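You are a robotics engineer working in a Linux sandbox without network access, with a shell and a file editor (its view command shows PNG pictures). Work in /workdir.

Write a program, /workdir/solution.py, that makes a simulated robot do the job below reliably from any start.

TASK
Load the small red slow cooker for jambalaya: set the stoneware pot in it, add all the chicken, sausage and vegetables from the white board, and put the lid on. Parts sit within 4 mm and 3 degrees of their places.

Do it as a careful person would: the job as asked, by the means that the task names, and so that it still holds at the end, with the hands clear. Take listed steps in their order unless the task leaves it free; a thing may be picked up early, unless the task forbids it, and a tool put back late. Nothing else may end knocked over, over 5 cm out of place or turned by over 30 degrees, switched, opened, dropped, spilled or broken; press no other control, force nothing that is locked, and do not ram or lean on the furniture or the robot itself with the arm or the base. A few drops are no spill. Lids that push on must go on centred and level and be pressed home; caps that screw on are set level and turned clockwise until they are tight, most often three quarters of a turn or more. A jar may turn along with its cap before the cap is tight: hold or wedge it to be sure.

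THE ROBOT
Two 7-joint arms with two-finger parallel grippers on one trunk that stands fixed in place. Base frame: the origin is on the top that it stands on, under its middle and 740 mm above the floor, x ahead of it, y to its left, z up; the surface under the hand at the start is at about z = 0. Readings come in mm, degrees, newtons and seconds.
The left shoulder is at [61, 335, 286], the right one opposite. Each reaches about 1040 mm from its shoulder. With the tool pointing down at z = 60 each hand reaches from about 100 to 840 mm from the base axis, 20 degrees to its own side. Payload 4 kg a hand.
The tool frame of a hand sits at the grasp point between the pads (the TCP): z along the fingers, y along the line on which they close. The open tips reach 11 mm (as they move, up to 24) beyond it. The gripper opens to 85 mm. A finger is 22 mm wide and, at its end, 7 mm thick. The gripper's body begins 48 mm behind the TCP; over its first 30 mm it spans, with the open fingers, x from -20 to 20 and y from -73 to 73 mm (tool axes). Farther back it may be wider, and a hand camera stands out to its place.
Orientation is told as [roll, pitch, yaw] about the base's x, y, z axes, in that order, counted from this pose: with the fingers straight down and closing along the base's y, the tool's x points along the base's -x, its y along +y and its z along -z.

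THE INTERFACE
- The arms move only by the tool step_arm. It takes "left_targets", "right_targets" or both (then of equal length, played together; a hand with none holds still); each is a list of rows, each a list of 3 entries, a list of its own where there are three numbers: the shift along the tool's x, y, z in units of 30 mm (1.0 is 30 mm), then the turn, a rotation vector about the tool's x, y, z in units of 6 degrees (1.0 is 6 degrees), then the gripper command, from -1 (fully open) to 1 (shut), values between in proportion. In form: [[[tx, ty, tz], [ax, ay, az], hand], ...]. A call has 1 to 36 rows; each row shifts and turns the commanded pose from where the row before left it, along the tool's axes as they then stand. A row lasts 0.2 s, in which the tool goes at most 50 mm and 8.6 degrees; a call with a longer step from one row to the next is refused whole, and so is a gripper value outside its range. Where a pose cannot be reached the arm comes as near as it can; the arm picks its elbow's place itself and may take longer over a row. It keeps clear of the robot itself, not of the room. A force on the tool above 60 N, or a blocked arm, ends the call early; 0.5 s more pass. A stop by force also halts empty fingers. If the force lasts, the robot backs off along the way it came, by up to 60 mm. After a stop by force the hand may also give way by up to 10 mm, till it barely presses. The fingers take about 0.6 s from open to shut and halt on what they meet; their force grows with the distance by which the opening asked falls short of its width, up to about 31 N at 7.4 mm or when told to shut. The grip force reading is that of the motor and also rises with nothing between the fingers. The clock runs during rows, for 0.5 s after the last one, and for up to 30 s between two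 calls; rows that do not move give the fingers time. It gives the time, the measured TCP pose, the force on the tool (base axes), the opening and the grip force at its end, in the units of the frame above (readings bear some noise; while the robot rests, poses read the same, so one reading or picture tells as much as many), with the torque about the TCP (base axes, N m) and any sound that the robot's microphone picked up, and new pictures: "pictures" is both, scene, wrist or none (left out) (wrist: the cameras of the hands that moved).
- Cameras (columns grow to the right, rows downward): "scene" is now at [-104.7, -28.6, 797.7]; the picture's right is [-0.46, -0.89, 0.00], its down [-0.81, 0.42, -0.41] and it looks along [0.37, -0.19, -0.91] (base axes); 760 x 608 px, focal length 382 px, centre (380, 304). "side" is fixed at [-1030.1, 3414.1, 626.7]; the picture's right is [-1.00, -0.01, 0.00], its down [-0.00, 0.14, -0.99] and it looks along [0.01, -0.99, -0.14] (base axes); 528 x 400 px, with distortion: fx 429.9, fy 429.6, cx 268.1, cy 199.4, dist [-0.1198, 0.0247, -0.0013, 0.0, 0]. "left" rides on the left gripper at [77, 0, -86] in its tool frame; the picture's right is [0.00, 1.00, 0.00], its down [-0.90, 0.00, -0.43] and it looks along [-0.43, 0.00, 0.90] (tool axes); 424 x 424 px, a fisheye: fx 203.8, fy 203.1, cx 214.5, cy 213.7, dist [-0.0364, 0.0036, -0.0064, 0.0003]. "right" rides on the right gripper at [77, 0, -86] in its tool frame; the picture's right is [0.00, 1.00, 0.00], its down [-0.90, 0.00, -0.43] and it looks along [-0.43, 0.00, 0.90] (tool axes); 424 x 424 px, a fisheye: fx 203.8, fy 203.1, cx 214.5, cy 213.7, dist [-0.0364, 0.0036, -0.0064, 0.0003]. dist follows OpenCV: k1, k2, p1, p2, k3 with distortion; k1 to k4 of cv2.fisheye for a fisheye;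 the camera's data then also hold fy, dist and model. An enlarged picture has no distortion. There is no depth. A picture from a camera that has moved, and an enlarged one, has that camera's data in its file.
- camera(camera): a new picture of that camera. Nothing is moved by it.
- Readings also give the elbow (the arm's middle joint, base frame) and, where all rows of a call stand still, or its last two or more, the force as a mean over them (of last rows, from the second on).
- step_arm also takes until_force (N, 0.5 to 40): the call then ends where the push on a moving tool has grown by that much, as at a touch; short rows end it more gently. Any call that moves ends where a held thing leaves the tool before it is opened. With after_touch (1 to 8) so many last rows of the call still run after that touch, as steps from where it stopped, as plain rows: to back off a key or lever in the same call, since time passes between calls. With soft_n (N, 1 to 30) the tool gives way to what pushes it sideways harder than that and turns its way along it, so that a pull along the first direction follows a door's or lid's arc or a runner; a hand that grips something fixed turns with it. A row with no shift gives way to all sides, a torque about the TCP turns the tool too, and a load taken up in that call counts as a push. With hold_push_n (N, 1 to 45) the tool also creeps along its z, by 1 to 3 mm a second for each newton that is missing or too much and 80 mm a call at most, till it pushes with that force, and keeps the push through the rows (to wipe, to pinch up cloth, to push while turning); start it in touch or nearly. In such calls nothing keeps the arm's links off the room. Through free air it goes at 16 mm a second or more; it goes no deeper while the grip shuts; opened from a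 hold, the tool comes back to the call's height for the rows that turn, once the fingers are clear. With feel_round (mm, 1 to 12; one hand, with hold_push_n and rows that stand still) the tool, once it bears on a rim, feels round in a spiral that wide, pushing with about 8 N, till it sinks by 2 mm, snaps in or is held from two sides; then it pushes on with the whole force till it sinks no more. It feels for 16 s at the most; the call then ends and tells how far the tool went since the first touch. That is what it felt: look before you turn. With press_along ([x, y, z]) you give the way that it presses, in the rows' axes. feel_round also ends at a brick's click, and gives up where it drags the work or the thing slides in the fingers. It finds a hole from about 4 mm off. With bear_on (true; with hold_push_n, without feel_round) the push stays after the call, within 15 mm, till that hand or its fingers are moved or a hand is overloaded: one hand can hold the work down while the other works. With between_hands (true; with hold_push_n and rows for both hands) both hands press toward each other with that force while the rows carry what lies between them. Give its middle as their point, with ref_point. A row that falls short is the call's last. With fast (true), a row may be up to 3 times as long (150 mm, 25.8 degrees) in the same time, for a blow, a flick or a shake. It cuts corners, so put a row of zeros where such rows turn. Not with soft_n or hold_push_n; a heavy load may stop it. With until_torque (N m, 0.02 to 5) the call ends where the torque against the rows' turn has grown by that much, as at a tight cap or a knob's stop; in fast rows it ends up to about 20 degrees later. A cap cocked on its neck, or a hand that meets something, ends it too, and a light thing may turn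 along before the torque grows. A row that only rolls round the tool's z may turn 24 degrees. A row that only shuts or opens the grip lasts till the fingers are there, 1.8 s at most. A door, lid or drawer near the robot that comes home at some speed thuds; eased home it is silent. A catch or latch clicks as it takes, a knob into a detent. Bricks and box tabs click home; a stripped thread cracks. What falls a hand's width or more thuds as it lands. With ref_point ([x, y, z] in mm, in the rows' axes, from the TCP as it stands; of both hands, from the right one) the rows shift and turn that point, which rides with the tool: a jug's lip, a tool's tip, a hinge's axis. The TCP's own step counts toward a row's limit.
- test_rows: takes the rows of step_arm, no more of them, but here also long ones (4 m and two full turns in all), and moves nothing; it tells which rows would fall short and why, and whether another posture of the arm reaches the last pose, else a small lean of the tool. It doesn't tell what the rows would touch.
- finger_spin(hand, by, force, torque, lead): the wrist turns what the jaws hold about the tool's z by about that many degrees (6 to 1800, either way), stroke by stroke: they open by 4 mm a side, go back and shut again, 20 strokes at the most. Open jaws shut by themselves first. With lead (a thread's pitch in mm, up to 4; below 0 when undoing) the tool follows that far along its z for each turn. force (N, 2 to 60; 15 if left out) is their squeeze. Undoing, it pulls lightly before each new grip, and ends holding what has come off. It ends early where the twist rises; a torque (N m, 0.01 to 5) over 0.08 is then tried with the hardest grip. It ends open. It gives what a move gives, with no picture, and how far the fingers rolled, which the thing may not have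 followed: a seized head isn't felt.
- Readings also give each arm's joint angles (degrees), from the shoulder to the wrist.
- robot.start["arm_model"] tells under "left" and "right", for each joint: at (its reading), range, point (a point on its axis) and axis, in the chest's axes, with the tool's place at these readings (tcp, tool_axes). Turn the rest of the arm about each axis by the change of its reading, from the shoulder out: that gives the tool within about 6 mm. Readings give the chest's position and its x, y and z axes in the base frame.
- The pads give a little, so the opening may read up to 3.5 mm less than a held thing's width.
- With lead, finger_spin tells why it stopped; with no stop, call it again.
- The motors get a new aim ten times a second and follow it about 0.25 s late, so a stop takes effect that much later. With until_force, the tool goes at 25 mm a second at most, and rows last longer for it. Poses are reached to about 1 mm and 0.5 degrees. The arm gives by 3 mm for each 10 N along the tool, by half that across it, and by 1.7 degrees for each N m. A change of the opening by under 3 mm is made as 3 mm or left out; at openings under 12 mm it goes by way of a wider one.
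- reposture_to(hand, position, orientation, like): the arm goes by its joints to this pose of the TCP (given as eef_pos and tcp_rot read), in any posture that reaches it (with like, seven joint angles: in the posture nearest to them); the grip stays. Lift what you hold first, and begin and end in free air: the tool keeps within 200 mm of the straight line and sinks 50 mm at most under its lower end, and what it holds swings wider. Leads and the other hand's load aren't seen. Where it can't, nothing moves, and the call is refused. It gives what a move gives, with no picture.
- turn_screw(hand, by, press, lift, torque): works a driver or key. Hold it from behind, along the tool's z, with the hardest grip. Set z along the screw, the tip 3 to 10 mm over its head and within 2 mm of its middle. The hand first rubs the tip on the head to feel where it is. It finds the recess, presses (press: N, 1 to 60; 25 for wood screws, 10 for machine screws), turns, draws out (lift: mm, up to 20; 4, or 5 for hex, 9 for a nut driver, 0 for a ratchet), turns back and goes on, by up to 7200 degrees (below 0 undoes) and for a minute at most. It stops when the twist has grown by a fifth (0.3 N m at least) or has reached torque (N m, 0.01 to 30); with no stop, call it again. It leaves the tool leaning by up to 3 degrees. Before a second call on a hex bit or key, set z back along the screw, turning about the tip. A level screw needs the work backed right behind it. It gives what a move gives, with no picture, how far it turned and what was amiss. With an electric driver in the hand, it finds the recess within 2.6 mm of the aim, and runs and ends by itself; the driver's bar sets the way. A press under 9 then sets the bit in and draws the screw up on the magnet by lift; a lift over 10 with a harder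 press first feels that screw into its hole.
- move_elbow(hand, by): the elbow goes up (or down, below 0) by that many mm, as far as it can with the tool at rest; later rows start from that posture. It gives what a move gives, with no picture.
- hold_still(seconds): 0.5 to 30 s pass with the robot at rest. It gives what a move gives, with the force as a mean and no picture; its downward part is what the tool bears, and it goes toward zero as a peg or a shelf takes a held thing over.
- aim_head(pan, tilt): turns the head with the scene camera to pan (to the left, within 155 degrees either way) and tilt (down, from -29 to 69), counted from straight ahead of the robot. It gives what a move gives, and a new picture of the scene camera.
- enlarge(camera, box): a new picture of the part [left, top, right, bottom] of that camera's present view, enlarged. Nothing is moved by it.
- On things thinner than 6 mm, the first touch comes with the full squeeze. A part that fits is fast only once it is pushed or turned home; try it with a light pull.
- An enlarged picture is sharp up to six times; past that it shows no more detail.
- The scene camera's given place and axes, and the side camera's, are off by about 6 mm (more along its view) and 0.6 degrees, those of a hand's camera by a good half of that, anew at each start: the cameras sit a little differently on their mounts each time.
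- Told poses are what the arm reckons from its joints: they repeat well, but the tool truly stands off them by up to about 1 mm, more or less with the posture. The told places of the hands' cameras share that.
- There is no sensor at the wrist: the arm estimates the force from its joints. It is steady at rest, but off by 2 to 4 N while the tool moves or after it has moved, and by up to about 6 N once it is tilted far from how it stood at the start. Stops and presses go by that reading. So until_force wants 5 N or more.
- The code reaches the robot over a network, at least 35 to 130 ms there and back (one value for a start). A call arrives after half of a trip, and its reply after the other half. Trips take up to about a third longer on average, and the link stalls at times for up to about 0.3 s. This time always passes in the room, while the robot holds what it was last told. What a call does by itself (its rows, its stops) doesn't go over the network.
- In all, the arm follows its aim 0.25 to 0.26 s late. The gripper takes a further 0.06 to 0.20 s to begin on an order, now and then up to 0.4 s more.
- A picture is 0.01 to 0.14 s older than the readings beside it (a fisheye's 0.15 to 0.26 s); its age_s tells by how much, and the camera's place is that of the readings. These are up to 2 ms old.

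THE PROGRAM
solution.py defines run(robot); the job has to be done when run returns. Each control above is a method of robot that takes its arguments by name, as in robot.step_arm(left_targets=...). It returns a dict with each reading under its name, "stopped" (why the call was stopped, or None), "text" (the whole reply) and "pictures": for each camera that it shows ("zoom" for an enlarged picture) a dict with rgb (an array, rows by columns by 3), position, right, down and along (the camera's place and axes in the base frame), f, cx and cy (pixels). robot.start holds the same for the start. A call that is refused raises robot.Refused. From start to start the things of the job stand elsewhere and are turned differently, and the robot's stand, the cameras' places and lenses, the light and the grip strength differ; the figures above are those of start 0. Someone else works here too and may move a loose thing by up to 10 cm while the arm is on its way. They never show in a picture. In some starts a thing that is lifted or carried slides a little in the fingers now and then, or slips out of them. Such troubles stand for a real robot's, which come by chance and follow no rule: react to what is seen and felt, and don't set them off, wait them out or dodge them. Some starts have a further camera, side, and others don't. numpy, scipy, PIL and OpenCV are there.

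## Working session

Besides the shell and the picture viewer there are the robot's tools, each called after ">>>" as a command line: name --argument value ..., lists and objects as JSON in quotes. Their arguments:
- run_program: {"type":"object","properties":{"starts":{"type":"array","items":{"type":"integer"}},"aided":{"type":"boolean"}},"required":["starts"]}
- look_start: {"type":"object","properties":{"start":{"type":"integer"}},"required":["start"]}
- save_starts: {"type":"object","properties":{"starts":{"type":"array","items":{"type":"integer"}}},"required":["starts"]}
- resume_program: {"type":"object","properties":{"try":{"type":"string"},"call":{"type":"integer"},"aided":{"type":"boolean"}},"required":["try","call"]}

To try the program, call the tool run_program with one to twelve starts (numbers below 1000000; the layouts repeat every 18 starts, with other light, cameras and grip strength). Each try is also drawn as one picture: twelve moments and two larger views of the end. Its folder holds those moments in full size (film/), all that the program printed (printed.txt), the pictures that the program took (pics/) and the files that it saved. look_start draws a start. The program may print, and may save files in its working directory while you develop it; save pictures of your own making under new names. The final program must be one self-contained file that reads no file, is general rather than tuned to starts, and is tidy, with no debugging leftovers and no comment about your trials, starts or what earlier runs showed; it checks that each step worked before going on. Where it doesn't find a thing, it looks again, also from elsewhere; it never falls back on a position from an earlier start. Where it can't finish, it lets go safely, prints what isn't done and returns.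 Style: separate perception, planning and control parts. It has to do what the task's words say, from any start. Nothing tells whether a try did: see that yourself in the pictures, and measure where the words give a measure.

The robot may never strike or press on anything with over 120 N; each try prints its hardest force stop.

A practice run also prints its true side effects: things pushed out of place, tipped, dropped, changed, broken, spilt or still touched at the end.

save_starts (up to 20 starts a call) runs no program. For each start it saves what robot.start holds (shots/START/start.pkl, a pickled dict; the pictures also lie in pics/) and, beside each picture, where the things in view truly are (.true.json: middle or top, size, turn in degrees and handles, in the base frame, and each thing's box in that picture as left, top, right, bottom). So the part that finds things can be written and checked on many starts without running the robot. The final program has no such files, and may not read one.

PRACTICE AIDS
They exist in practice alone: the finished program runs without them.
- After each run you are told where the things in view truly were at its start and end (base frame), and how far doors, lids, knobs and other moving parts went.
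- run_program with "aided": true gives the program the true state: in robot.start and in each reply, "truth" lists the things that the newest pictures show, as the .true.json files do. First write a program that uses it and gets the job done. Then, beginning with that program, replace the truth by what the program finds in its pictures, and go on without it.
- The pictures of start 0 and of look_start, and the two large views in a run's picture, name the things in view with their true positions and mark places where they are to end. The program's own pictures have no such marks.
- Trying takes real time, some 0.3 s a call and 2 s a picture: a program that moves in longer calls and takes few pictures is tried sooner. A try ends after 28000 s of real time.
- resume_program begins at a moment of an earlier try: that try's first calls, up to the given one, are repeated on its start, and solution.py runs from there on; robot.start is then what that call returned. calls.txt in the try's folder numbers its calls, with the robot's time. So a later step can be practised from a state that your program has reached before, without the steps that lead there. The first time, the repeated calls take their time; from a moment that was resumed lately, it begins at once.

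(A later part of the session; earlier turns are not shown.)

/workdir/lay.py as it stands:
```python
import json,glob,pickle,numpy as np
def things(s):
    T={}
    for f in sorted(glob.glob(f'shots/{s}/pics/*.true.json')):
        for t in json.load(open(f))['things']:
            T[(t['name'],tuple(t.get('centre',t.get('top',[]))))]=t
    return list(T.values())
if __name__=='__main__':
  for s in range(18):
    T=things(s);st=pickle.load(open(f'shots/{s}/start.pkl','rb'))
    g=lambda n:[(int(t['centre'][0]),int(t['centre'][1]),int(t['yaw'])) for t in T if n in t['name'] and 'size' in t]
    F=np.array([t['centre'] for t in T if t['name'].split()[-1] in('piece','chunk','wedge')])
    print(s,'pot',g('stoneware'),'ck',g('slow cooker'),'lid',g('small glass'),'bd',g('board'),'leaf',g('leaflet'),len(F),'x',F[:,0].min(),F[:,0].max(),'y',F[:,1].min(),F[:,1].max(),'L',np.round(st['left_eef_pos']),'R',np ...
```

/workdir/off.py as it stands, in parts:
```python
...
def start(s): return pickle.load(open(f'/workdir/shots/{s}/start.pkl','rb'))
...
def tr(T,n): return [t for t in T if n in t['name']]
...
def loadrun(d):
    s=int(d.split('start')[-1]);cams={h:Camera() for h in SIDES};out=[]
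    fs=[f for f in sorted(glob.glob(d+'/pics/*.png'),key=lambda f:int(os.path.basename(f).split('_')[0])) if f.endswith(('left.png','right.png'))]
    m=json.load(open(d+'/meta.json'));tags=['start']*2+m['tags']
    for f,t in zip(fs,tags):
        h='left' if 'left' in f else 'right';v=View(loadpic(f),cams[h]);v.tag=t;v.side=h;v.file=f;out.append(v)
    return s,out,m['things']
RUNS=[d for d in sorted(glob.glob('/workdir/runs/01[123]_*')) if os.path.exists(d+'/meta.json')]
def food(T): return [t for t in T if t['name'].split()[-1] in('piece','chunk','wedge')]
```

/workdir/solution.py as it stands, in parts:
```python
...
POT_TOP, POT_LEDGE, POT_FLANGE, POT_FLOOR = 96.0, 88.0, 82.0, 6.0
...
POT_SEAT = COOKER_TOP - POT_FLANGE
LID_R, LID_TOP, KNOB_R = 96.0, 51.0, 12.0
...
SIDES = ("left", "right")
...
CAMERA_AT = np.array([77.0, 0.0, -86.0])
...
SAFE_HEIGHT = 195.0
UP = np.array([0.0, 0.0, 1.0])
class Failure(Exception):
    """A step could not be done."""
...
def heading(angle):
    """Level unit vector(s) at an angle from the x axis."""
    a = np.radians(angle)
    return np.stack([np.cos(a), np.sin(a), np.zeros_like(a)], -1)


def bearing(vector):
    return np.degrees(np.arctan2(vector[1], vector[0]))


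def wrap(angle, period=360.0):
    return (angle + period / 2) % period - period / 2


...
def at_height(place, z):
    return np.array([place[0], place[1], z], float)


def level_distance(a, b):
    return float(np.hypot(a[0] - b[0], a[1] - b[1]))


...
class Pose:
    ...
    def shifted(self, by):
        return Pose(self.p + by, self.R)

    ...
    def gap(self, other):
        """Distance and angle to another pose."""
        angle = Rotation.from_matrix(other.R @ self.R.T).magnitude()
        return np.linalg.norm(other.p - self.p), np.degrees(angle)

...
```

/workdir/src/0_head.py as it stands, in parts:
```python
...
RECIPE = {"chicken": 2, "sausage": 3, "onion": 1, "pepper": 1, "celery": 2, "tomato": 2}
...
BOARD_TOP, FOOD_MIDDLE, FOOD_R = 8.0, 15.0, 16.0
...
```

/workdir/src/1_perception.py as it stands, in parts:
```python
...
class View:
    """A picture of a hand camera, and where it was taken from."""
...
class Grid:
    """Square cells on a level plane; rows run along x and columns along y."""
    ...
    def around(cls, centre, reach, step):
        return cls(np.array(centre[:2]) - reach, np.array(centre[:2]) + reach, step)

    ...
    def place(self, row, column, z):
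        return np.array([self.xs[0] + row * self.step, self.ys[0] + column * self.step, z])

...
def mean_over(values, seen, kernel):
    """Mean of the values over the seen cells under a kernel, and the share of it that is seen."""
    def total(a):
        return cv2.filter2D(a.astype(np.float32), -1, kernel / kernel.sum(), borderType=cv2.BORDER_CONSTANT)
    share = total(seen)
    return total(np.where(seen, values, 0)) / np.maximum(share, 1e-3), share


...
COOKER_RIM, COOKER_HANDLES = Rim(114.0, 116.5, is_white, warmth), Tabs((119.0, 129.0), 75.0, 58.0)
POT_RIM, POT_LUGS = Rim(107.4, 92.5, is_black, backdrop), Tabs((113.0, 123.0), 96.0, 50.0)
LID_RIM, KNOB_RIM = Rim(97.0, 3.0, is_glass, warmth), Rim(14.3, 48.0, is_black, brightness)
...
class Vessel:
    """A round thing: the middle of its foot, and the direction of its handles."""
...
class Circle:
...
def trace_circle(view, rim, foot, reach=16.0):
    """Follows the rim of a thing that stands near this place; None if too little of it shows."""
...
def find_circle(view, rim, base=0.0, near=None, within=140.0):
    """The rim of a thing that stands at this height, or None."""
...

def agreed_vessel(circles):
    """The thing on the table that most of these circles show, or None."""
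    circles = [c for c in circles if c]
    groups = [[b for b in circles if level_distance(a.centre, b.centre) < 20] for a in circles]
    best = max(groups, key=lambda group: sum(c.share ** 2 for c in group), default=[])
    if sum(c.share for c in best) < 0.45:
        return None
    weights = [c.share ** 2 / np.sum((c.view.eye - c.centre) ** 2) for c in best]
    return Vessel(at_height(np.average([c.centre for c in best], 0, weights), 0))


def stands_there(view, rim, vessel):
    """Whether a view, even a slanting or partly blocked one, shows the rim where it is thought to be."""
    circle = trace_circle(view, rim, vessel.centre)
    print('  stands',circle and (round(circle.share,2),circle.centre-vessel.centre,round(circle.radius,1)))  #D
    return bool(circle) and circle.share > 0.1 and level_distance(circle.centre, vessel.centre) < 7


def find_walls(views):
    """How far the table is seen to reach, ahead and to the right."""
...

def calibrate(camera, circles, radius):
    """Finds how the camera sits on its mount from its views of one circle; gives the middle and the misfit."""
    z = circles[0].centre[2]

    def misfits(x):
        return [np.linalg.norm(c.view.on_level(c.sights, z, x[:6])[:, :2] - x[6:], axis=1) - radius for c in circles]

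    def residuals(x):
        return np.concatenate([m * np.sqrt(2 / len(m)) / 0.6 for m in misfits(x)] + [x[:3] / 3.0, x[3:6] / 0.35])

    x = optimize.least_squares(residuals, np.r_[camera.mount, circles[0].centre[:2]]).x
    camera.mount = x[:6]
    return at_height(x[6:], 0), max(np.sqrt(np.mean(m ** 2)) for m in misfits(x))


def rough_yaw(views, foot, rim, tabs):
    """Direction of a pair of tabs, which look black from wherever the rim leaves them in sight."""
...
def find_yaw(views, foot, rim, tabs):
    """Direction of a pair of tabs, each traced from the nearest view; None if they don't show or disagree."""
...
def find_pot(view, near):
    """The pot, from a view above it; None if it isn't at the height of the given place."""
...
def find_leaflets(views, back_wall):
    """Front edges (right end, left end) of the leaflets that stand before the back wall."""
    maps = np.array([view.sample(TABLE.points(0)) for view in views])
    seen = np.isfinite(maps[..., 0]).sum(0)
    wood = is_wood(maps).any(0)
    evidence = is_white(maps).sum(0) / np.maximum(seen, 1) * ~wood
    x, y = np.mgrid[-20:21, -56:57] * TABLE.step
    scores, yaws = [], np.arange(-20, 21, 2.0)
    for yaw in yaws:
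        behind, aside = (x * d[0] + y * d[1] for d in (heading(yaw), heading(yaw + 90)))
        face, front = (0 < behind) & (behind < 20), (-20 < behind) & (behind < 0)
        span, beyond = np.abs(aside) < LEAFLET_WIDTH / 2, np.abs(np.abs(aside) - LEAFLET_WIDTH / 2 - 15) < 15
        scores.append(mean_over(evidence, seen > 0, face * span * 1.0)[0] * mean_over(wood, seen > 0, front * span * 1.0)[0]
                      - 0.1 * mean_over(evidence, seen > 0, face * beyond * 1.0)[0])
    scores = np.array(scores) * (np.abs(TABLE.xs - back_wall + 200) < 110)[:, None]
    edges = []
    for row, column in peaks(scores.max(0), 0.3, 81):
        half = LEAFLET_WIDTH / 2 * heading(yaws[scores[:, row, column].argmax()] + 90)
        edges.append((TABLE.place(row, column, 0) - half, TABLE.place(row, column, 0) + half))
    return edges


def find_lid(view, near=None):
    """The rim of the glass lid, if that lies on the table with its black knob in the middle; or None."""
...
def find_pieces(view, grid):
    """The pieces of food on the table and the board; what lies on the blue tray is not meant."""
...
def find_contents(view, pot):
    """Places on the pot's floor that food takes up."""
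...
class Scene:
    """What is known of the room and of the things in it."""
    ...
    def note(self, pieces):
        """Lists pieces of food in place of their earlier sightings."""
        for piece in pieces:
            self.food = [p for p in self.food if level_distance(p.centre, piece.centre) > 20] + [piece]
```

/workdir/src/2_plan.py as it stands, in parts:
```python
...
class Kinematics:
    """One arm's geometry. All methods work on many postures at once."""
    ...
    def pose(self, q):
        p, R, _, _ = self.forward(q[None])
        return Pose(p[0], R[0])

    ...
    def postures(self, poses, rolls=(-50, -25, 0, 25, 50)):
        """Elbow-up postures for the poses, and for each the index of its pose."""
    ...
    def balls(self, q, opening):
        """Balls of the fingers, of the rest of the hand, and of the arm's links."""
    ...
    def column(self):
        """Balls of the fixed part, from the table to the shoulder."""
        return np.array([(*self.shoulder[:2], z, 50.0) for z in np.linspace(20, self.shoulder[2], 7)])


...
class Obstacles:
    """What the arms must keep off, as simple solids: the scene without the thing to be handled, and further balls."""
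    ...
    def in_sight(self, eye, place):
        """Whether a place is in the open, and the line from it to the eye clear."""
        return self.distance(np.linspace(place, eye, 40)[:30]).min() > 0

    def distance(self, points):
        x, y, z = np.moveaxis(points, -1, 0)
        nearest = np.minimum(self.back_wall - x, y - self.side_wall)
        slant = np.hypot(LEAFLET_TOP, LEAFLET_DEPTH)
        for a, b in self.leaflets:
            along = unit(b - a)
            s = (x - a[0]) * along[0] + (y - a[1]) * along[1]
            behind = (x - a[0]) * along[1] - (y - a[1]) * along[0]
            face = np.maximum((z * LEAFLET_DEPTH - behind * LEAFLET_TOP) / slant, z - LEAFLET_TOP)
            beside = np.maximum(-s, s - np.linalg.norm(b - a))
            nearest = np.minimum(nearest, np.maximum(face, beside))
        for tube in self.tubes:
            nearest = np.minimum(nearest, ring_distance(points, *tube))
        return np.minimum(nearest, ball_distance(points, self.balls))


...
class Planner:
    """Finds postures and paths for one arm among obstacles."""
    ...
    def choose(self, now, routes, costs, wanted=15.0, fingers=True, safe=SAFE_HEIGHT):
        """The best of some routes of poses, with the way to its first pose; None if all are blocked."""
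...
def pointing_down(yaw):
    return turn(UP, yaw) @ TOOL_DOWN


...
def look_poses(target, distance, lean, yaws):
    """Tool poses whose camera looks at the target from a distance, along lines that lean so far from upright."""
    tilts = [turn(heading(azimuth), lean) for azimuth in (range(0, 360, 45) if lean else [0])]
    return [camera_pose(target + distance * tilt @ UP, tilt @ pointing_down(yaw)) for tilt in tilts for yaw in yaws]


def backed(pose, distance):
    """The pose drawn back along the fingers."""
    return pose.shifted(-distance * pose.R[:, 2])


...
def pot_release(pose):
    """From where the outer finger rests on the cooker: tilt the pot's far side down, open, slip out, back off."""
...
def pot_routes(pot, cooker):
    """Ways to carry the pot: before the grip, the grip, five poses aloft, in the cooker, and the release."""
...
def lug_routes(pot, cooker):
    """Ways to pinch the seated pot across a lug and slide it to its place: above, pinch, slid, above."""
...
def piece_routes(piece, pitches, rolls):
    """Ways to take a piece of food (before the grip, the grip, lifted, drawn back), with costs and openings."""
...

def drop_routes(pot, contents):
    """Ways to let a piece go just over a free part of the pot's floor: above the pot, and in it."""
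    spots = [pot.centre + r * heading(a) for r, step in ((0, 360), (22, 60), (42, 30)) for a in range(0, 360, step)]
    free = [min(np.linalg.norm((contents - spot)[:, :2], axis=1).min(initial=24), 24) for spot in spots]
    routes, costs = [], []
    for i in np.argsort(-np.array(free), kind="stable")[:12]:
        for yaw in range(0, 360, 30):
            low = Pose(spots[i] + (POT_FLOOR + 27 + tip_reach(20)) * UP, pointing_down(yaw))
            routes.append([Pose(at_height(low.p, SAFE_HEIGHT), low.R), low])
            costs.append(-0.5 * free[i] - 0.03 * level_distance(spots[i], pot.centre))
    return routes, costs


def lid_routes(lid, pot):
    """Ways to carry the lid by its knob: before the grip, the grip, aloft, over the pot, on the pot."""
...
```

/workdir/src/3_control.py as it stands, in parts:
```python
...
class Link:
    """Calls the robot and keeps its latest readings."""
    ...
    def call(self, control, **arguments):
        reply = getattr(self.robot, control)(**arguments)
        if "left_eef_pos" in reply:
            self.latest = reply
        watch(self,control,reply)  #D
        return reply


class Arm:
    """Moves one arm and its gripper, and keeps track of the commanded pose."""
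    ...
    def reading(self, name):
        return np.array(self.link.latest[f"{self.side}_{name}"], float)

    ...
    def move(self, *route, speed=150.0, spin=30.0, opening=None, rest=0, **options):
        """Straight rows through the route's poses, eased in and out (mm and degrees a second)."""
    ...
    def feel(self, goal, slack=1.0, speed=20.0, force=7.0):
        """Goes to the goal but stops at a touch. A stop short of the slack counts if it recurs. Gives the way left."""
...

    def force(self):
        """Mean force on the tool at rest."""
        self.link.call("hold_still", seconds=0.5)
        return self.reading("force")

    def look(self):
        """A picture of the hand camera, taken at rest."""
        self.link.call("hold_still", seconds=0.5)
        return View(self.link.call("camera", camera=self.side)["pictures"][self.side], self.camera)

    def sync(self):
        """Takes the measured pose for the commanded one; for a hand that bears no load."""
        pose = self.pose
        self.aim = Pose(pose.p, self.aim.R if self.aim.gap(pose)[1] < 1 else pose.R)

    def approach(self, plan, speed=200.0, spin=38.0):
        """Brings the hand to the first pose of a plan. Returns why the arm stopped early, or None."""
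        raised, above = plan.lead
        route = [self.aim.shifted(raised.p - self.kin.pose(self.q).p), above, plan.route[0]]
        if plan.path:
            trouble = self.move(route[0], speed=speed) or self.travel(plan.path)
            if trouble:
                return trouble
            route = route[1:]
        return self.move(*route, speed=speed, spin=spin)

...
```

```bash
cd /workdir && python - <<'E'
p='src/1_perception.py';s=open(p).read()
a=s.index('def agreed_vessel(');b=s.index('def stands_there(')
s=s[:a]+'''def agreed_vessel(circles, rim):
    """The thing whose rim most of these circles show, or None."""
    circles = [c for c in circles if c]
    groups = [[b for b in circles if np.linalg.norm(a.centre - b.centre) < 20] for a in circles]
    best = max(groups, key=lambda group: sum(c.share ** 2 for c in group), default=[])
    if sum(c.share for c in best) < 0.45:
        return None
    weights = [c.share ** 2 / np.sum((c.view.eye - c.centre) ** 2) for c in best]
    return Vessel(np.average([c.centre for c in best], 0, weights) - rim.z * UP)


'''+s[b:]
s=s.replace('''def calibrate(camera, circles, radius):
    """Finds how the camera sits on its mount from its views of one circle; gives the middle and the misfit."""
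    z = circles[0].centre[2]
''','''def calibrate(camera, circles, rim):
    """Finds how the camera sits on its mount from its views of one rim; gives the thing's foot, or None."""
    z, radius = circles[0].centre[2], rim.radius
''').replace('''    camera.mount = x[:6]
    return at_height(x[6:], 0), max(np.sqrt(np.mean(m ** 2)) for m in misfits(x))
''','''    print('  calib',len(circles),np.round(x,2).tolist(),[round(float(np.sqrt(np.mean(m ** 2))),2) for m in misfits(x)])  #D
    if max(np.sqrt(np.mean(m ** 2)) for m in misfits(x)) > 2.5:
        return None
    camera.mount = x[:6]
    return at_height(x[6:], z - rim.z)
''').replace("np.r_[camera.mount, circles[0].centre[:2]]","np.r_[np.zeros(6), circles[0].centre[:2]]")
s=s.replace('''        scores.append(mean_over(evidence, seen > 0, face * span * 1.0)[0] * mean_over(wood, seen > 0, front * span * 1.0)[0]
                      - 0.1 * mean_over(evidence, seen > 0, face * beyond * 1.0)[0])''','''        white, share = mean_over(evidence, seen > 0, face * span * 1.0)
        scores.append((white * mean_over(wood, seen > 0, front * span * 1.0)[0]
                       - 0.1 * mean_over(evidence, seen > 0, face * beyond * 1.0)[0]) * (share > 0.5))''')
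open(p,'w').write(s)
p='src/2_plan.py';s=open(p).read()
s=s.replace('''        """Whether a place is in the open, and the line from it to the eye clear."""
''','''        """Whether the line from a place to the eye is clear."""
''')
s=s.replace('''    def distance(self, points):
        x, y, z''','''    def in_the_open(self, place):
        """Whether a piece of food could lie at this place."""
        inside = any(level_distance(place, centre) < outer for centre, _, outer, _ in self.tubes)
        return not inside and place[0] > -40 and self.distance(place[None])[0] > 15

    def distance(self, points):
        x, y, z''')
open(p,'w').write(s)
E
cat > src/4_task.py <<'E'
# ---------------------------------------------------------------------------
# The job
# ---------------------------------------------------------------------------

class Job:
    """The steps of the job. A step that fails raises Failure with nothing in the hands."""

    ALL_YAWS = range(0, 360, 30)

    def __init__(self, robot):
        self.link = Link(robot)
        self.arms = [Arm(self.link, side) for side in SIDES]
        self.overviews = [View(robot.start["pictures"][arm.side], arm.camera) for arm in self.arms]
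        self.scene = Scene(find_walls(self.overviews))
        self.parked, self.calibrated = set(), set()
        self.surveys, self.added = 0, []

    # Getting about

    def other(self, arm):
        return self.arms[1 - self.arms.index(arm)]

    def nearest_arm(self, place):
        return min(self.arms, key=lambda arm: level_distance(arm.kin.shoulder, place))

    def fixtures(self, without=None, balls=()):
        return Obstacles(self.scene, [arm.kin.column() for arm in self.arms] + list(balls), without)

    def planner(self, arm, without=None, balls=()):
        other = self.other(arm)
        body = [other.kin.column()] + [part[0] for part in other.kin.balls(other.q[None], other.opening)]
        return Planner(arm.kin, Obstacles(self.scene, body + list(balls), without), arm.opening)

    def begin(self, arm, plan, **speeds):
        """Brings the hand to the first pose of a plan."""
        if plan is None:
            raise Failure("there is no free way for the arm")
        self.parked.discard(arm)
        arm.sync()
        trouble = arm.approach(plan, **speeds)
        if trouble or plan.path or plan.score<8: show(arm,f'  begin path {len(plan.path)} score {plan.score:.1f} {trouble}')  #D
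        if trouble:
            raise Failure(trouble)

    def plan_to(self, arm, poses, costs=0.0, safe=SAFE_HEIGHT):
        routes = [[pose] for pose in poses]
        return self.planner(arm).choose(arm.q, routes, costs + np.zeros(len(poses)), wanted=30.0, safe=safe)

    def park(self, arm):
        """Folds the arm up on its own side."""
        if arm in self.parked:
            return
        azimuths = np.sign(arm.kin.shoulder[1]) * np.arange(0, 91, 10.0)
        poses = [Pose(at_height(arm.kin.shoulder + 290 * heading(a), 330), pointing_down(a + 180)) for a in azimuths]
        plan = self.plan_to(arm, poses, -0.2 * np.abs(azimuths), safe=330)
        if plan:
            self.begin(arm, plan)
            self.parked.add(arm)

    def look_at(self, arm, target, distance, yaws=ALL_YAWS, leans=(0, 12, 25), safe=SAFE_HEIGHT):
        """A view of the target from as nearly straight above as can be; None if the arm can't get there."""
        self.park(self.other(arm))
        fixtures, plans = self.fixtures(), []
        for lean in leans:
            poses = [pose for pose in look_poses(target, distance, lean, yaws)
                     if not lean or fixtures.in_sight(pose.p + pose.R @ CAMERA_AT, target + 10 * UP)]
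            plans += filter(None, [poses and self.plan_to(arm, poses, 0.4 * lean, safe)])
            if plans and plans[-1].score > 8 - 0.4 * lean:
                break
        if not plans:
            return None
        self.begin(arm, max(plans, key=lambda plan: plan.score))
        return arm.look()

    # Finding things

    def survey(self):
        """Looks the whole table over, from other places each time, and lists what is there."""
        scene, views = self.scene, []
        shift = (0, -110, 60, -50)[self.surveys % 4]
        self.surveys += 1
        xs, y = [170 + 0.4 * shift, 420 + 0.4 * shift], 330.0 + shift
        while True:
            for x in xs:
                view = self.look_at(self.arms[int(y < -60)], np.array([x, y, 0]), 470, leans=(0,), safe=330)
                views += [view] if view else []
            scene.walls = find_walls(self.overviews + views)
            last = scene.walls[1] + 180
            if y < last + 60:
                break
            xs, y = xs[::-1], max(y - 230, last)
        self.overviews += views
        scene.leaflets = find_leaflets(self.overviews, scene.walls[0])
        self.find_vessels(views)
        pieces = [piece for view in views for piece in self.sightings(view, Grid.around(view.eye, 360, 2.0))]
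        scene.food = []
        scene.note(sorted((p for p in pieces if p.slant < 36), key=lambda p: -p.slant))
        report(self)  #D
        return views

    def find_vessels(self, views):
        """Lists the cooker, the pot and the lid; what is known more closely and hasn't moved is kept."""
        found = {
            "cooker": agreed_vessel([find_circle(view, COOKER_RIM) for view in views], COOKER_RIM),
            "pot": agreed_vessel([find_circle(view, POT_RIM, z) for view in views for z in (0, POT_SEAT)], POT_RIM),
            "lid": agreed_vessel([find_lid(view) for view in views], LID_RIM)}
        if found["pot"] and found["pot"].centre[2] > POT_SEAT / 2:
            found["cooker"] = Vessel(at_height(found["pot"].centre, 0))
        for name, vessel in found.items():
            known = getattr(self.scene, name)
            if vessel and not (known and np.linalg.norm(known.centre - vessel.centre) < 12):
                setattr(self.scene, name, vessel)

    def sightings(self, view, grid):
        fixtures = self.fixtures()
        return [piece for piece in find_pieces(view, grid)
                if fixtures.in_the_open(piece.centre) and fixtures.in_sight(view.eye, piece.centre)]

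    def look_round(self, arm, rim, vessel, yaw):
        """Looks at a rim from its middle and from two sides, which places it and calibrates the camera."""
        top, views, circles = vessel.centre + rim.z * UP, [], []
        for aside, distance, yaws in ((0, 225, range(45, 136, 15)), (110, 285, self.ALL_YAWS),
                                      (-110, 285, self.ALL_YAWS), (0, 225, range(225, 316, 15))):
            view = self.look_at(arm, top + aside * heading(yaw), distance, yaws, leans=(0,))
            circle = view and find_circle(view, rim, vessel.centre[2], top)
            if circle:
                top = circle.centre
                views.append(view)
                circles.append(circle)
        foot = calibrate(arm.camera, circles, rim) if len(circles) > 1 else None
        if foot is None:
            raise Failure("the views of the cooker don't agree")
        self.calibrated.add(arm)
        return foot, views

    def measure_cooker(self, arm, views):
        cooker = self.scene.cooker
        guess = rough_yaw(views, cooker.centre, COOKER_RIM, COOKER_HANDLES)
        for yaw in (guess, guess + 90):
            cooker.centre, close = self.look_round(arm, COOKER_RIM, cooker, yaw)
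            cooker.yaw = find_yaw(close, cooker.centre, COOKER_RIM, COOKER_HANDLES)
            check(self,'cooker',cooker)  #D
            if cooker.yaw is not None:
                return
        raise Failure("the cooker's handles don't show")

    def measure_pot(self, arm, with_yaw=True):
        """Looks down at the pot, from farther off if it isn't seen at once. Returns the view."""
        for distance in (245, 330, 245):
            known = self.scene.pot
            view = self.look_at(arm, known.centre + POT_TOP * UP, distance)
            pot = view and find_pot(view, known.centre)
            if not pot:
                continue
            shift = pot.centre - known.centre
            if self.pot_is_in() and np.linalg.norm(shift) > 12:
                self.scene.cooker.centre = self.scene.cooker.centre + shift
            if pot.yaw is None and not with_yaw:
                pot.yaw = known.yaw
            self.scene.pot = pot
            check(self,'pot',pot)  #D
            if level_distance(view.eye, pot.centre) < 120 and (pot.yaw is not None or not with_yaw):
                return view
        raise Failure("the pot is not seen")

    def pot_is_in(self):
        return bool(self.scene.pot) and self.scene.pot.centre[2] > POT_SEAT / 2

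    def persist(self, step, tries):
        """Tries a step; after a failure it looks the table over again and starts anew."""
        for left in reversed(range(tries)):
            try:
                return step()
            except Failure as failure:
                print('FAILED',step.__name__,failure)  #D
                if not left:
                    raise failure
                self.latest_survey = self.survey()

    # The pot

    def set_pot(self):
        scene = self.scene
        if not (scene.cooker and scene.pot):
            raise Failure("the cooker or the pot is not found")
        arm = self.nearest_arm(scene.pot.centre)
        if not self.pot_is_in():
            self.measure_cooker(arm, self.latest_survey)
            self.measure_pot(arm)
            self.carry_pot(arm)
        self.align_pot(arm)

    def carry_pot(self, arm):
        pot, cooker = self.scene.pot, self.scene.cooker
        arm.grip(50)
        plan = self.planner(arm, without=pot).choose(arm.q, *pot_routes(pot, cooker), fingers=False)
        self.begin(arm, plan)
        before, grip, *aloft, lowest = plan.route[:8]
        print('pot plan',round(plan.score,1),'aside',round(wrap(bearing(grip.p-pot.centre)-pot.yaw,180)))  #D
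        if not stands_there(arm.look(), POT_RIM, pot):
            raise Failure("the pot is not where it was seen")
        if arm.feel(grip, speed=25) > 3 or not 15 < arm.grip(0, 4) < 25:
            arm.let_go(50, before)
            raise Failure("the pot's rim is not gripped")
        show(arm,'pot grip')  #D
        trouble = arm.move(aloft[0], speed=60) or arm.move(*aloft[1:], speed=80, spin=18)
        show(arm,'pot over')  #D
        if not trouble and not stands_there(arm.look(), COOKER_RIM, cooker):
            trouble = "the cooker is not where it was seen"
        if not trouble and arm.feel(lowest.shifted(-14 * UP), slack=26, force=8) > 26:
            trouble = "the pot doesn't go into the cooker"
        if arm.width < 8:
            arm.let_go(50, backed(arm.aim, 60))
            raise Failure("the pot has slipped from the fingers")
        if trouble:
            passed = np.argmin([level_distance(pose.p, arm.aim.p) for pose in aloft])
            arm.move(*aloft[passed::-1], speed=60, spin=18)
            arm.feel(grip.shifted(-3 * UP), slack=12)
            arm.let_go(50, backed(arm.aim, 70))
            raise Failure(trouble)
        tilted, opened, clear, away = pot_release(Pose(arm.aim.p, lowest.R))
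        arm.move(tilted, speed=10, spin=4, rest=2)
        arm.move(opened, speed=10, opening=33, rest=2)
        arm.move(clear, speed=8)
        arm.move(away, speed=60)
        show(arm,'pot released')  #D
        self.scene.pot = Vessel(cooker.centre + POT_SEAT * UP, cooker.yaw)

    def align_pot(self, arm):
        """Slides the seated pot by a lug till it is centred, with its lugs over the cooker's handles."""
        cooker = self.scene.cooker
        for tolerance in (1.0, 1.0, 1.3, 1.7):
            self.measure_pot(arm)
            pot = self.scene.pot
            if cooker.yaw is None:
                raise Failure("the cooker has moved with the pot in it, so their handles can't be compared")
            offset, twist = level_distance(pot.centre, cooker.centre), abs(wrap(pot.yaw - cooker.yaw, 180))
            print('align',round(offset,1),round(twist,1))  #D
            if offset < 2.2 * tolerance and twist < 1.4 * tolerance:
                return
            arm.grip(66)
            plan = self.planner(arm, without=pot).choose(arm.q, *lug_routes(pot, cooker), fingers=False)
            self.begin(arm, plan)
            above, pinch, slid, away = plan.route
            if arm.feel(pinch) < 3 and 36 < arm.grip(0, 3) < 50:
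                arm.move(slid, speed=8, spin=4, rest=2)
            show(arm,'slid')  #D
            arm.let_go(66, away)
        raise Failure("the pot doesn't sit true in the cooker")

    # The food

    def add_food(self):
        """Adds the food kind by kind, and looks again for what is missing or left over."""
        given_up = []
        for kind in [*RECIPE, None]:
            for search in range(3):
                if kind is None or search:
                    self.survey()
                wanted = [kind] if kind else list(RECIPE)
                before = len(self.added)
                self.add_listed(wanted, given_up)
                due = sum(list(RECIPE.values())[:list(RECIPE).index(kind) + 1]) if kind else 0
                if len(self.added) >= due and (kind or len(self.added) == before):
                    break
        if any(self.was_given_up(piece, given_up) for piece in self.scene.food):
            raise Failure("a piece of food could not be picked up")

    @staticmethod
    def was_given_up(piece, failures):
        return sum(level_distance(piece.centre, place) < 25 for place in failures) >= 6

    def add_listed(self, kinds, failures):
        while True:
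            pieces = [p for p in self.scene.food if p.kind in kinds and not self.was_given_up(p, failures)]
            if not pieces:
                return
            piece = min(pieces, key=lambda p: (kinds.index(p.kind), p.centre[1]))
            tries = sum(level_distance(piece.centre, place) < 25 for place in failures)
            try:
                self.add_piece(piece, kinds, tries)
            except Failure as failure:
                print('FAILED piece',piece.kind,piece.centre,failure)  #D
                failures.append(piece.centre)

    def arm_for(self, piece):
        """The arm that has more room at the piece; the one beside the pot where that has enough."""
        usual = self.nearest_arm(self.scene.pot.centre)
        grips = [route[1] for route in piece_routes(piece, (0, -25, 25), (0,))[0]]
        grips += [Pose(self.scene.pot.centre + 90 * UP, pointing_down(yaw)) for yaw in self.ALL_YAWS]

        def room(arm):
            q, index = arm.kin.postures(grips, rolls=(-30, 0, 30))
            planner = Planner(arm.kin, Obstacles(self.scene, [self.other(arm).kin.column()]), 50)
            rooms, at_pot = np.r_[planner.room(q)], index >= len(grips) - len(self.ALL_YAWS)
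            return rooms[~at_pot].max(initial=-99) if at_pot.any() else -99

        if room(usual) > 25:
            return usual
        return max(self.arms, key=lambda arm: min(room(arm), 25) + 3 * (arm is usual))

    def inspect(self, arm, piece, tries):
        """Looks closely at a listed piece and renews the list around it. Returns its new sighting, or None."""
        yaws = self.ALL_YAWS if not tries else [yaw + 90 * tries for yaw in (-60, -30, 0, 30, 60)]
        view = self.look_at(arm, piece.centre, 220, yaws)
        if view is None:
            raise Failure("the piece can't be looked at")
        seen = self.sightings(view, Grid.around(piece.centre, 170, 1.25))
        self.scene.food.remove(piece)
        self.scene.note([p for p in seen if level_distance(p.centre, piece.centre) < 135])
        return next((p for p in seen if level_distance(p.centre, piece.centre) < 20), None)

    def add_piece(self, piece, kinds, tries):
        arm = self.arm_for(piece)
        if tries >= 4:
            arm = self.other(arm)
        if arm not in self.calibrated:
            self.look_round(arm, POT_RIM, self.scene.pot, 0)
        print('piece',piece.kind,piece.centre,arm.side,'tries',tries,'t',self.link.latest['time_s'])  #D
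        piece = self.inspect(arm, piece, tries)
        if piece is None or piece.kind not in kinds:
            print('  not confirmed',piece and piece.kind)  #D
            return
        self.pick_piece(arm, piece, tries)
        self.drop_piece(arm, piece)
        self.added.append(piece.kind)

    def pick_piece(self, arm, piece, tries):
        neighbours = [np.array([(*p.centre, FOOD_R)]) for p in self.scene.food if p is not piece]
        arm.grip(np.clip(np.ptp(piece.outline, axis=0).max() + 16, 46, 58))
        planner, choices = self.planner(arm, balls=neighbours), []
        for pitches, rolls in (((0,), (0,)), ((-24, -12, 12, 24), (0,)), ((-42, -30, 0, 30, 42), (-10, 0, 10))):
            routes, costs, openings = piece_routes(piece, pitches, rolls)
            costs = costs - np.min(costs) + 0.12 * np.abs(pitches).min() + np.random.default_rng(tries).uniform(0, 2 * tries, len(costs))
            plan = planner.choose(arm.q, routes, costs, wanted=12.0)
            choices += [(plan, openings[plan.index])] if plan else []
            if plan and plan.score > 4:
                break
        plan, opening = max(choices, key=lambda choice: choice[0].score, default=(None, None))
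        self.begin(arm, plan)
        before, grip, lifted, away = plan.route
        print('  grasp',piece.centre,'slant',round(piece.slant),'score',round(plan.score,1),'open',round(opening),'tcp',grip.p,'lean',round(np.degrees(np.arccos(-grip.R[2,2]))));check(self,'piece',piece)  #D
        view = arm.look()
        offsets = [p.centre - piece.centre for p in find_pieces(view, Grid.around(piece.centre, 70, 1.25))]
        offset = min(offsets, key=np.linalg.norm, default=np.full(3, np.inf))
        print('  recheck',offset,'across',round(offset@grip.R[:,1],1))  #D
        if np.linalg.norm(offset) > 12 and tries < 2:
            raise Failure("the piece is not where it was seen")
        arm.move(backed(grip, 32), speed=100, opening=opening)
        if arm.feel(grip, speed=25, force=6) > 4:
            arm.move(before, speed=80)
            raise Failure("the fingers don't get down beside the piece")
        width = arm.grip(0, 3)
        print('  width',width,arm.reading('force'))  #D
        if not 10 < width < 42:
            arm.let_go(opening, before)
            raise Failure("the piece is not gripped")
        self.scene.food.remove(piece)
        arm.move(lifted, away, speed=80)
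        if arm.width < 10:
            self.scene.note([piece])
            raise Failure("the piece has slipped from the fingers")

    def drop_piece(self, arm, piece):
        view = self.measure_pot(arm, with_yaw=False)
        contents = find_contents(view, self.scene.pot)
        held, arm.opening = arm.opening, arm.width + 14
        plan = self.planner(arm).choose(arm.q, *drop_routes(self.scene.pot, contents), wanted=10.0)
        opening, arm.opening = arm.opening, held
        self.begin(arm, plan)
        above, low = plan.route
        arm.move(backed(low, 25), speed=120)
        arm.feel(low, slack=25, speed=25, force=6)
        print('  drop',low.p-self.scene.pot.centre,'score',round(plan.score,1),'contents',len(contents),'w',arm.width)  #D
        if arm.width < 10:
            raise Failure("the piece has slipped from the fingers")
        arm.let_go(opening, above)

    # The lid

    def put_lid(self):
        scene = self.scene
        if not scene.lid:
            raise Failure("the lid is not found")
        arm = self.nearest_arm(scene.pot.centre)
        self.measure_pot(arm, with_yaw=False)
        view = self.look_at(arm, scene.lid.centre + LID_TOP * UP, 210)
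        circle = view and find_lid(view, scene.lid.centre)
        if not circle:
            raise Failure("the lid is not seen")
        lid = scene.lid = Vessel(at_height(circle.centre, 0))
        check(self,'lid',lid)  #D
        arm.grip(55)
        plan = self.planner(arm, without=lid).choose(arm.q, *lid_routes(lid, scene.pot))
        self.begin(arm, plan)
        before, grip, aloft, over, seated = plan.route
        if not stands_there(arm.look(), LID_RIM, lid):
            raise Failure("the lid is not where it was seen")
        arm.move(backed(grip, 25), speed=100)
        if arm.feel(grip) > 4 or not 20 < arm.grip(0, 3) < 33:
            arm.let_go(55, before)
            raise Failure("the knob is not gripped")
        show(arm,'lid grip')  #D
        arm.move(grip.shifted(6 * UP), speed=20)
        circle = trace_circle(arm.look(), LID_RIM, lid.centre + 6 * UP)
        print('  in hand',circle and (circle.centre-arm.pose.p,circle.share,circle.radius));check(self,'lid',Vessel(circle.centre))  #D
        arm.move(aloft, over, speed=90, spin=20)
        arm.look()
        left = arm.feel(seated.shifted(-5 * UP), slack=16, speed=12, force=6)
        show(arm,'lid down')  #D
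        arm.look()
        arm.let_go(55, backed(seated, 60))
        scene.lid = Vessel(scene.pot.centre + POT_LEDGE * UP)
        self.look_at(arm, scene.lid.centre, 220)
        check(self,'lid',scene.lid)  #D

    def clear_hands(self):
        for arm in self.arms:
            self.park(arm)


def run(robot):
    job = Job(robot)
    undone = ["the pot is not set in the cooker", "not all the food is in the pot", "the lid is not on"]
    try:
        job.latest_survey = job.survey()
        for step, tries in ((job.set_pot, 4), (job.add_food, 1), (job.put_lid, 4)):
            job.persist(step, tries)
            undone.pop(0)
    except (Failure, robot.Refused) as failure:
        print(f"Stopped, as {failure}. Not done: {'; '.join(undone)}.")
    job.clear_hands()
    print('end',job.link.latest['time_s'],job.added)  #D
E
python - <<'E'
p='/workdir/src/3_control.py';s=open(p).read()
s=s.replace('''    def force(self):
        """Mean force on the tool at rest."""
        self.link.call("hold_still", seconds=0.5)
        return self.reading("force")

''','''    def let_go(self, opening, away):
        self.grip(opening, 3)
        self.move(away, speed=90)

''')
open(p,'w').write(s)
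E
cat > dbg.py <<'E'
np.set_printoptions(precision=1,suppress=True,linewidth=200,legacy='1.25')
STD=('time_s','left_','right_','chest','head pan','stops so')
def extra(r): return ' | '.join(l for l in r['text'].split('\n') if not l.startswith(STD) and 'joints allow' not in l)
def show(a,tag=''):
    r=a.link.latest;h=a.side
    print(tag,h[0],r['time_s'],r[h+'_eef_pos'],r[h+'_tcp_rot'],'err',np.round(a.aim.gap(a.pose),1),'F',r[h+'_force'],'M',r[h+'_moment'],'w',r[h+'_gripper_width'],'q',np.round(r[h+'_joint angles']).astype(int))
def truth(r,name):
    t=r.get('truth',[]);t=t['things'] if isinstance(t,dict) else t
    return [a for a in t if name in a['name'] and 'size' in a]
def watch(link,control,reply):
    link.n=getattr(link,'n',0)+1
    if reply.get('pictures'): link.seen=reply;print('    [pic call',link.n,list(reply['pictures']),']')
    x=extra(reply) if control!='camera' else ''
    if x and 'as much as was asked' not in x: print('    !',link.n,control,x[:260])
def check(job,what,v):
    r=job.link.seen;n={'cooker':'slow cooker','pot':'stoneware','lid':'small glass','piece':''}[what]
    T=truth(r,n);out=f'  {what} {v.centre} {getattr(v,"yaw",None) and round(v.yaw,1)}'
    if T:
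        t=min(T,key=lambda t:level_distance(t['centre'],v.centre));c=np.array(t['centre'],float)
        if what=='cooker': c=c+8*heading(t['yaw']-90)
        out+=f" TRUE {t['name']} err {(v.centre-c)[:2]} z {t['foot_top_z']} yaw {t['yaw']} tilt {t['tilt']}"
        if getattr(v,'yaw',None) is not None: out+=f" yawerr {wrap(v.yaw-t['yaw'],180):.1f}"
    if T or what!='piece': print(out)
def report(job):
    s=job.scene;print('SURVEY t',job.link.latest['time_s'],s.walls,'leaf',[np.r_[a[:2],b[:2]].round() for a,b in s.leaflets],*[(n,getattr(s,n) and getattr(s,n).centre) for n in('cooker','pot','lid')])
    print('   ',len(s.food),*[f'{p.kind}({p.centre[0]:.0f},{p.centre[1]:.0f})' for p in sorted(s.food,key=lambda p:p.kind)])
import builtins
def print(*a,**k):
    with open('log.txt','a') as f: builtins.print(*a,file=f,**k)
E
cat > mk.sh <<'E'
#!/bin/sh
# mk.sh dev [extra]: with debug lines; mk.sh: the clean program
cd /workdir
if [ "$1" = dev ]; then shift; cat src/[0-4]_*.py dbg.py "$@" > solution.py; else cat src/[0-4]_*.py | grep -v '#D$' > solution.py; fi
python -c "import solution"
E
sed -i "s/^exec(.*/exec(''.join(l for n in('0_head','1_perception','2_plan','3_control','4_task') for l in open(f'\/workdir\/src\/{n}.py') if os.environ.get('D') and 'print' in l or not l.rstrip().endswith('#D')))/" off.py
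./mk.sh dev && python - <<'E'
from off import *
for d in RUNS:
    s,V,T=loadrun(d);S=[v for v in V if v.tag=='survey'];t0=time.time()
    j=Job.__new__(Job);st=start(s)
    class A: pass
    j.arms=[A(),A()]
    for a,h in zip(j.arms,SIDES): a.kin=Kinematics(st,h)
    j.scene=sc=Scene(find_walls([v for v in V if v.tag in('start','survey')]));sc.leaflets=find_leaflets([v for v in V if v.tag in('start','survey')],sc.walls[0]);j.find_vessels(S)
    P=[p for v in S for p in j.sightings(v,Grid.around(v.eye,360,2.))];sc.note(sorted((p for p in P if p.slant<36),key=lambda p:-p.slant))
    k=tr(T,'slow cooker')[0];kc=at_height(k['centre'],0)+8*heading(k['yaw']-90)
    F=food(T);bad=[(p.kind,p.centre) for p in sc.food if not any(level_distance(p.centre,t['centre'])<14 and p.kind in t['name'] for t in F)]
    print(s,len(sc.leaflets),(sc.cooker.centre-kc),(sc.pot.centre-tr(T,'stoneware')[0]['centre'])[:2],sc.lid and (sc.lid.centre-tr(T,'small glass')[0]['centre'])[:2],'yaw',wrap(rough_yaw(S,sc.cooker.centre,COOKER_RIM,COOKER_HANDLES)-k['yaw'],180),len(sc.food),bad,round(time.time()-t0,1))
E
```

```text
18 2 [-1.   1.4  0. ] [0.  1.2] [ 1.2 -0. ] yaw -2.0 11 [] 4.3
34 2 [2.5 3.2 0. ] [5.4 6.3] [0.1 2.2] yaw 1.0 11 [] 3.6
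11 2 [ 4.2  2.3 -0. ] [ 4.8 -1.4] [6.7 2.7] yaw 0.0 11 [] 4.6
13 3 [0.6 1.  0. ] [-0.6 -0.5] [-1.2  0.3] yaw 0.0 11 [] 4.6
19 2 [ 0.3 -1.8  0. ] [ 0.2 -1.5] [ 2.6 -1.5] yaw 0.0 11 [] 3.6
21 2 [ 1.9 -2.2 -0. ] [-0.9 -2.5] [ 2.9 -4. ] yaw 0.0 11 [] 4.3
24 2 [-0.5 -0.5 -0. ] [-0.6 -0.1] [ 2.4 -1.9] yaw 0.0 11 [] 4.1
32 2 [2.3 0.6 0. ] [3.3 0.3] [4.1 0.7] yaw 0.0 11 [] 3.4
35 3 [ 2.8 -0.7  0. ] [ 1.  -1.9] [ 2.5 -2.7] yaw 1.0 12 [('chicken', array([256.1,  76.5,  15. ]))] 4.7
40 2 [-0.6 -0.5  0. ] [-1.1  1.2] [-0.9 -2.1] yaw 0.0 11 [] 3.9
```

>>> run_program --starts '[0,5,17]' --aided true

```text
start 0: the program ran to its end; ended at 579 s after 346 calls; force stops 0; side effects: jam tomato broken; jam tomato broken; jam celery broken; picture: runs/013_start0/film.png
truly, at the start (base frame, mm): small red slow cooker middle [306.0, -190.0, 59.0], turned -90.0 degrees; black stoneware pot middle [286.0, -476.0, 48.0], turned -84.0 degrees; chicken piece middle [333.0, 53.0, 20.0], turned -175.0 degrees; chicken piece middle [307.0, 1.0, 20.0], turned -146.0 degrees; tomato chunk middle [336.0, 107.0, 18.0], turned 9.0 degrees; tomato chunk middle [240.0, 5.0, 18.0], turned 173.0 degrees; celery piece middle [84.0, 42.0, 9.0], turned 159.0 degrees; celery piece middle [49.0, 135.0, 9.0], turned 154.0 degrees; bell pepper piece middle [221.0, 131.0, 17.0], turned 9.0 degrees; onion wedge middle [420.0, 147.0, 10.0], turned 121.0 degrees; sausage piece middle [151.0, 111.0, 17.0], turned 82.0 degrees; sausage piece middle [390.0, 207.0, 12.0], turned -101.0 degrees; sausage piece middle [244.0, 178.0, 20.0], turned -101.0 degrees; small glass lid middle [504.0, -46.0, 26.0], turned -95.0 degrees; jambalaya leaflet middle [561.0, -405.0, 133.0], turned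 -86.0 degrees; white cutting board middle [256.0, 98.0, 4.0], turned -90.0 degrees
truly, at the end (base frame, mm): small red slow cooker middle [306.0, -190.0, 59.0], turned -90.0 degrees; black stoneware pot middle [300.0, -188.0, 84.0], turned -89.0 degrees; chicken piece middle [289.0, -168.0, 54.0], turned -174.0 degrees; chicken piece middle [287.0, -209.0, 54.0], turned -125.0 degrees; tomato chunk middle [299.0, -144.0, 75.0], turned -89.0 degrees; tomato chunk middle [293.0, -123.0, 57.0], turned -78.0 degrees; celery piece middle [315.0, -213.0, 75.0], turned 30.0 degrees; celery piece middle [299.0, -184.0, 82.0], turned 88.0 degrees; bell pepper piece middle [289.0, -247.0, 59.0], turned -60.0 degrees; onion wedge middle [306.0, -242.0, 51.0], turned 25.0 degrees; sausage piece middle [318.0, -156.0, 54.0], turned -39.0 degrees; sausage piece middle [253.0, -166.0, 56.0], turned -93.0 degrees; sausage piece middle [335.0, -207.0, 54.0], turned 139.0 degrees; small glass lid middle [300.0, -188.0, 150.0], turned -94.0 degrees; jambalaya leaflet middle [561.0, -405.0, 133.0], turned -86.0 degrees; cooked shrimp middle [219.0, 475.0, 16.0], turned -20.0 degrees
truly, parts that move: small cooker dial turns from 0 (shut) to 180 (open) degrees: 0 at the start, 0 to 0 on the way, 0 at the end

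start 5: the program ran to its end; ended at 665 s after 387 calls; force stops 0; side effects: jam tomato broken; jam tomato broken; jam celery broken; jam celery broken; jam pepper broken; jam sausage broken; picture: runs/013_start5/film.png
truly, at the start (base frame, mm): small red slow cooker middle [354.0, -290.0, 59.0], turned -90.0 degrees; black stoneware pot middle [315.0, -614.0, 48.0], turned 31.0 degrees; chicken piece middle [57.0, 84.0, 12.0], turned -43.0 degrees; chicken piece middle [391.0, -87.0, 20.0], turned 104.0 degrees; tomato chunk middle [126.0, -92.0, 10.0], turned -82.0 degrees; tomato chunk middle [221.0, 86.0, 18.0], turned 12.0 degrees; celery piece middle [351.0, 103.0, 17.0], turned -122.0 degrees; celery piece middle [471.0, 21.0, 9.0], turned -62.0 degrees; bell pepper piece middle [233.0, 154.0, 14.0], turned -68.0 degrees; onion wedge middle [282.0, -71.0, 18.0], turned 55.0 degrees; sausage piece middle [114.0, -192.0, 12.0], turned 169.0 degrees; sausage piece middle [444.0, 96.0, 12.0], turned 12.0 degrees; sausage piece middle [52.0, -83.0, 12.0], turned -147.0 degrees; small glass lid middle [548.0, -142.0, 26.0], turned -95.0 degrees; small cooker dial middle [226.0, -289.0, 49.0], turned to 0.0 degrees (shut 0.0, open 180.0); white cutting board middle [306.0, -2.0, 4.0], turned -90.0 degrees
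truly, at the end (base frame, mm): small red slow cooker middle [354.0, -290.0, 59.0], turned -90.0 degrees; black stoneware pot middle [348.0, -292.0, 84.0], turned 90.0 degrees; chicken piece middle [338.0, -313.0, 54.0], turned 167.0 degrees; chicken piece middle [359.0, -276.0, 54.0], turned 61.0 degrees; tomato chunk middle [386.0, -252.0, 56.0], turned 140.0 degrees; tomato chunk middle [367.0, -252.0, 75.0], turned -36.0 degrees; celery piece middle [371.0, -292.0, 75.0], turned 150.0 degrees; celery piece middle [368.0, -236.0, 51.0], turned -128.0 degrees; bell pepper piece middle [410.0, -262.0, 58.0], turned -41.0 degrees; onion wedge middle [393.0, -280.0, 57.0], turned -140.0 degrees; sausage piece middle [322.0, -277.0, 54.0], turned 77.0 degrees; sausage piece middle [385.0, -315.0, 54.0], turned -66.0 degrees; sausage piece middle [336.0, -246.0, 54.0], turned -168.0 degrees; small glass lid middle [348.0, -292.0, 150.0], turned -95.0 degrees; blue shrimp platter middle [368.0, 580.0, 12.0], turned -90.0 degrees; cooked shrimp middle [289.0, 374.0, 16.0], turned -24.0 degrees
truly, parts that move: small cooker dial turns from 0 (shut) to 180 (open) degrees: 0 at the start, 0 to 0 on the way, 0 at the end

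start 17: the program ran to its end; ended at 676 s after 384 calls; force stops 0; side effects: jam tomato broken; jam tomato broken; jam celery broken; jam celery broken; picture: runs/013_start17/film.png
truly, at the start (base frame, mm): small red slow cooker middle [234.0, -592.0, 59.0], turned -171.0 degrees; black stoneware pot middle [304.0, -911.0, 48.0], turned 144.0 degrees; chicken piece middle [298.0, -335.0, 20.0], turned 13.0 degrees; chicken piece middle [375.0, -219.0, 20.0], turned 110.0 degrees; tomato chunk middle [442.0, -194.0, 10.0], turned 71.0 degrees; tomato chunk middle [261.0, -407.0, 18.0], turned 0.0 degrees; celery piece middle [192.0, -321.0, 13.0], turned -118.0 degrees; celery piece middle [463.0, -298.0, 9.0], turned -164.0 degrees; bell pepper piece middle [159.0, -156.0, 9.0], turned -89.0 degrees; onion wedge middle [451.0, -615.0, 10.0], turned 113.0 degrees; sausage piece middle [123.0, -222.0, 12.0], turned -87.0 degrees; sausage piece middle [387.0, -337.0, 20.0], turned 145.0 degrees; sausage piece middle [262.0, -209.0, 20.0], turned 135.0 degrees; small glass lid middle [604.0, -450.0, 26.0], turned -81.0 degrees; shrimp platter leaflet middle [642.0, -115.0, 133.0], turned -90.0 degrees; cooked shrimp middle [449.0, -91.0, 16.0], turned -5.0 degrees
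truly, at the end (base frame, mm): small red slow cooker middle [234.0, -592.0, 59.0], turned -171.0 degrees; black stoneware pot middle [232.0, -585.0, 84.0], turned -171.0 degrees; chicken piece middle [239.0, -574.0, 54.0], turned -38.0 degrees; chicken piece middle [189.0, -583.0, 54.0], turned -2.0 degrees; tomato chunk middle [238.0, -521.0, 58.0], turned 65.0 degrees; tomato chunk middle [233.0, -643.0, 52.0], turned -89.0 degrees; celery piece middle [254.0, -549.0, 58.0], turned 73.0 degrees; celery piece middle [213.0, -597.0, 62.0], turned 45.0 degrees; bell pepper piece middle [274.0, -587.0, 58.0], turned 93.0 degrees; onion wedge middle [247.0, -609.0, 52.0], turned 110.0 degrees; sausage piece middle [261.0, -635.0, 54.0], turned 172.0 degrees; sausage piece middle [208.0, -628.0, 54.0], turned 109.0 degrees; sausage piece middle [208.0, -543.0, 54.0], turned 168.0 degrees; small glass lid middle [604.0, -450.0, 26.0], turned -81.0 degrees
truly, parts that move: small cooker dial turns from 0 (shut) to 180 (open) degrees: 0 at the start, 0 to 0 on the way, 0 at the end
```

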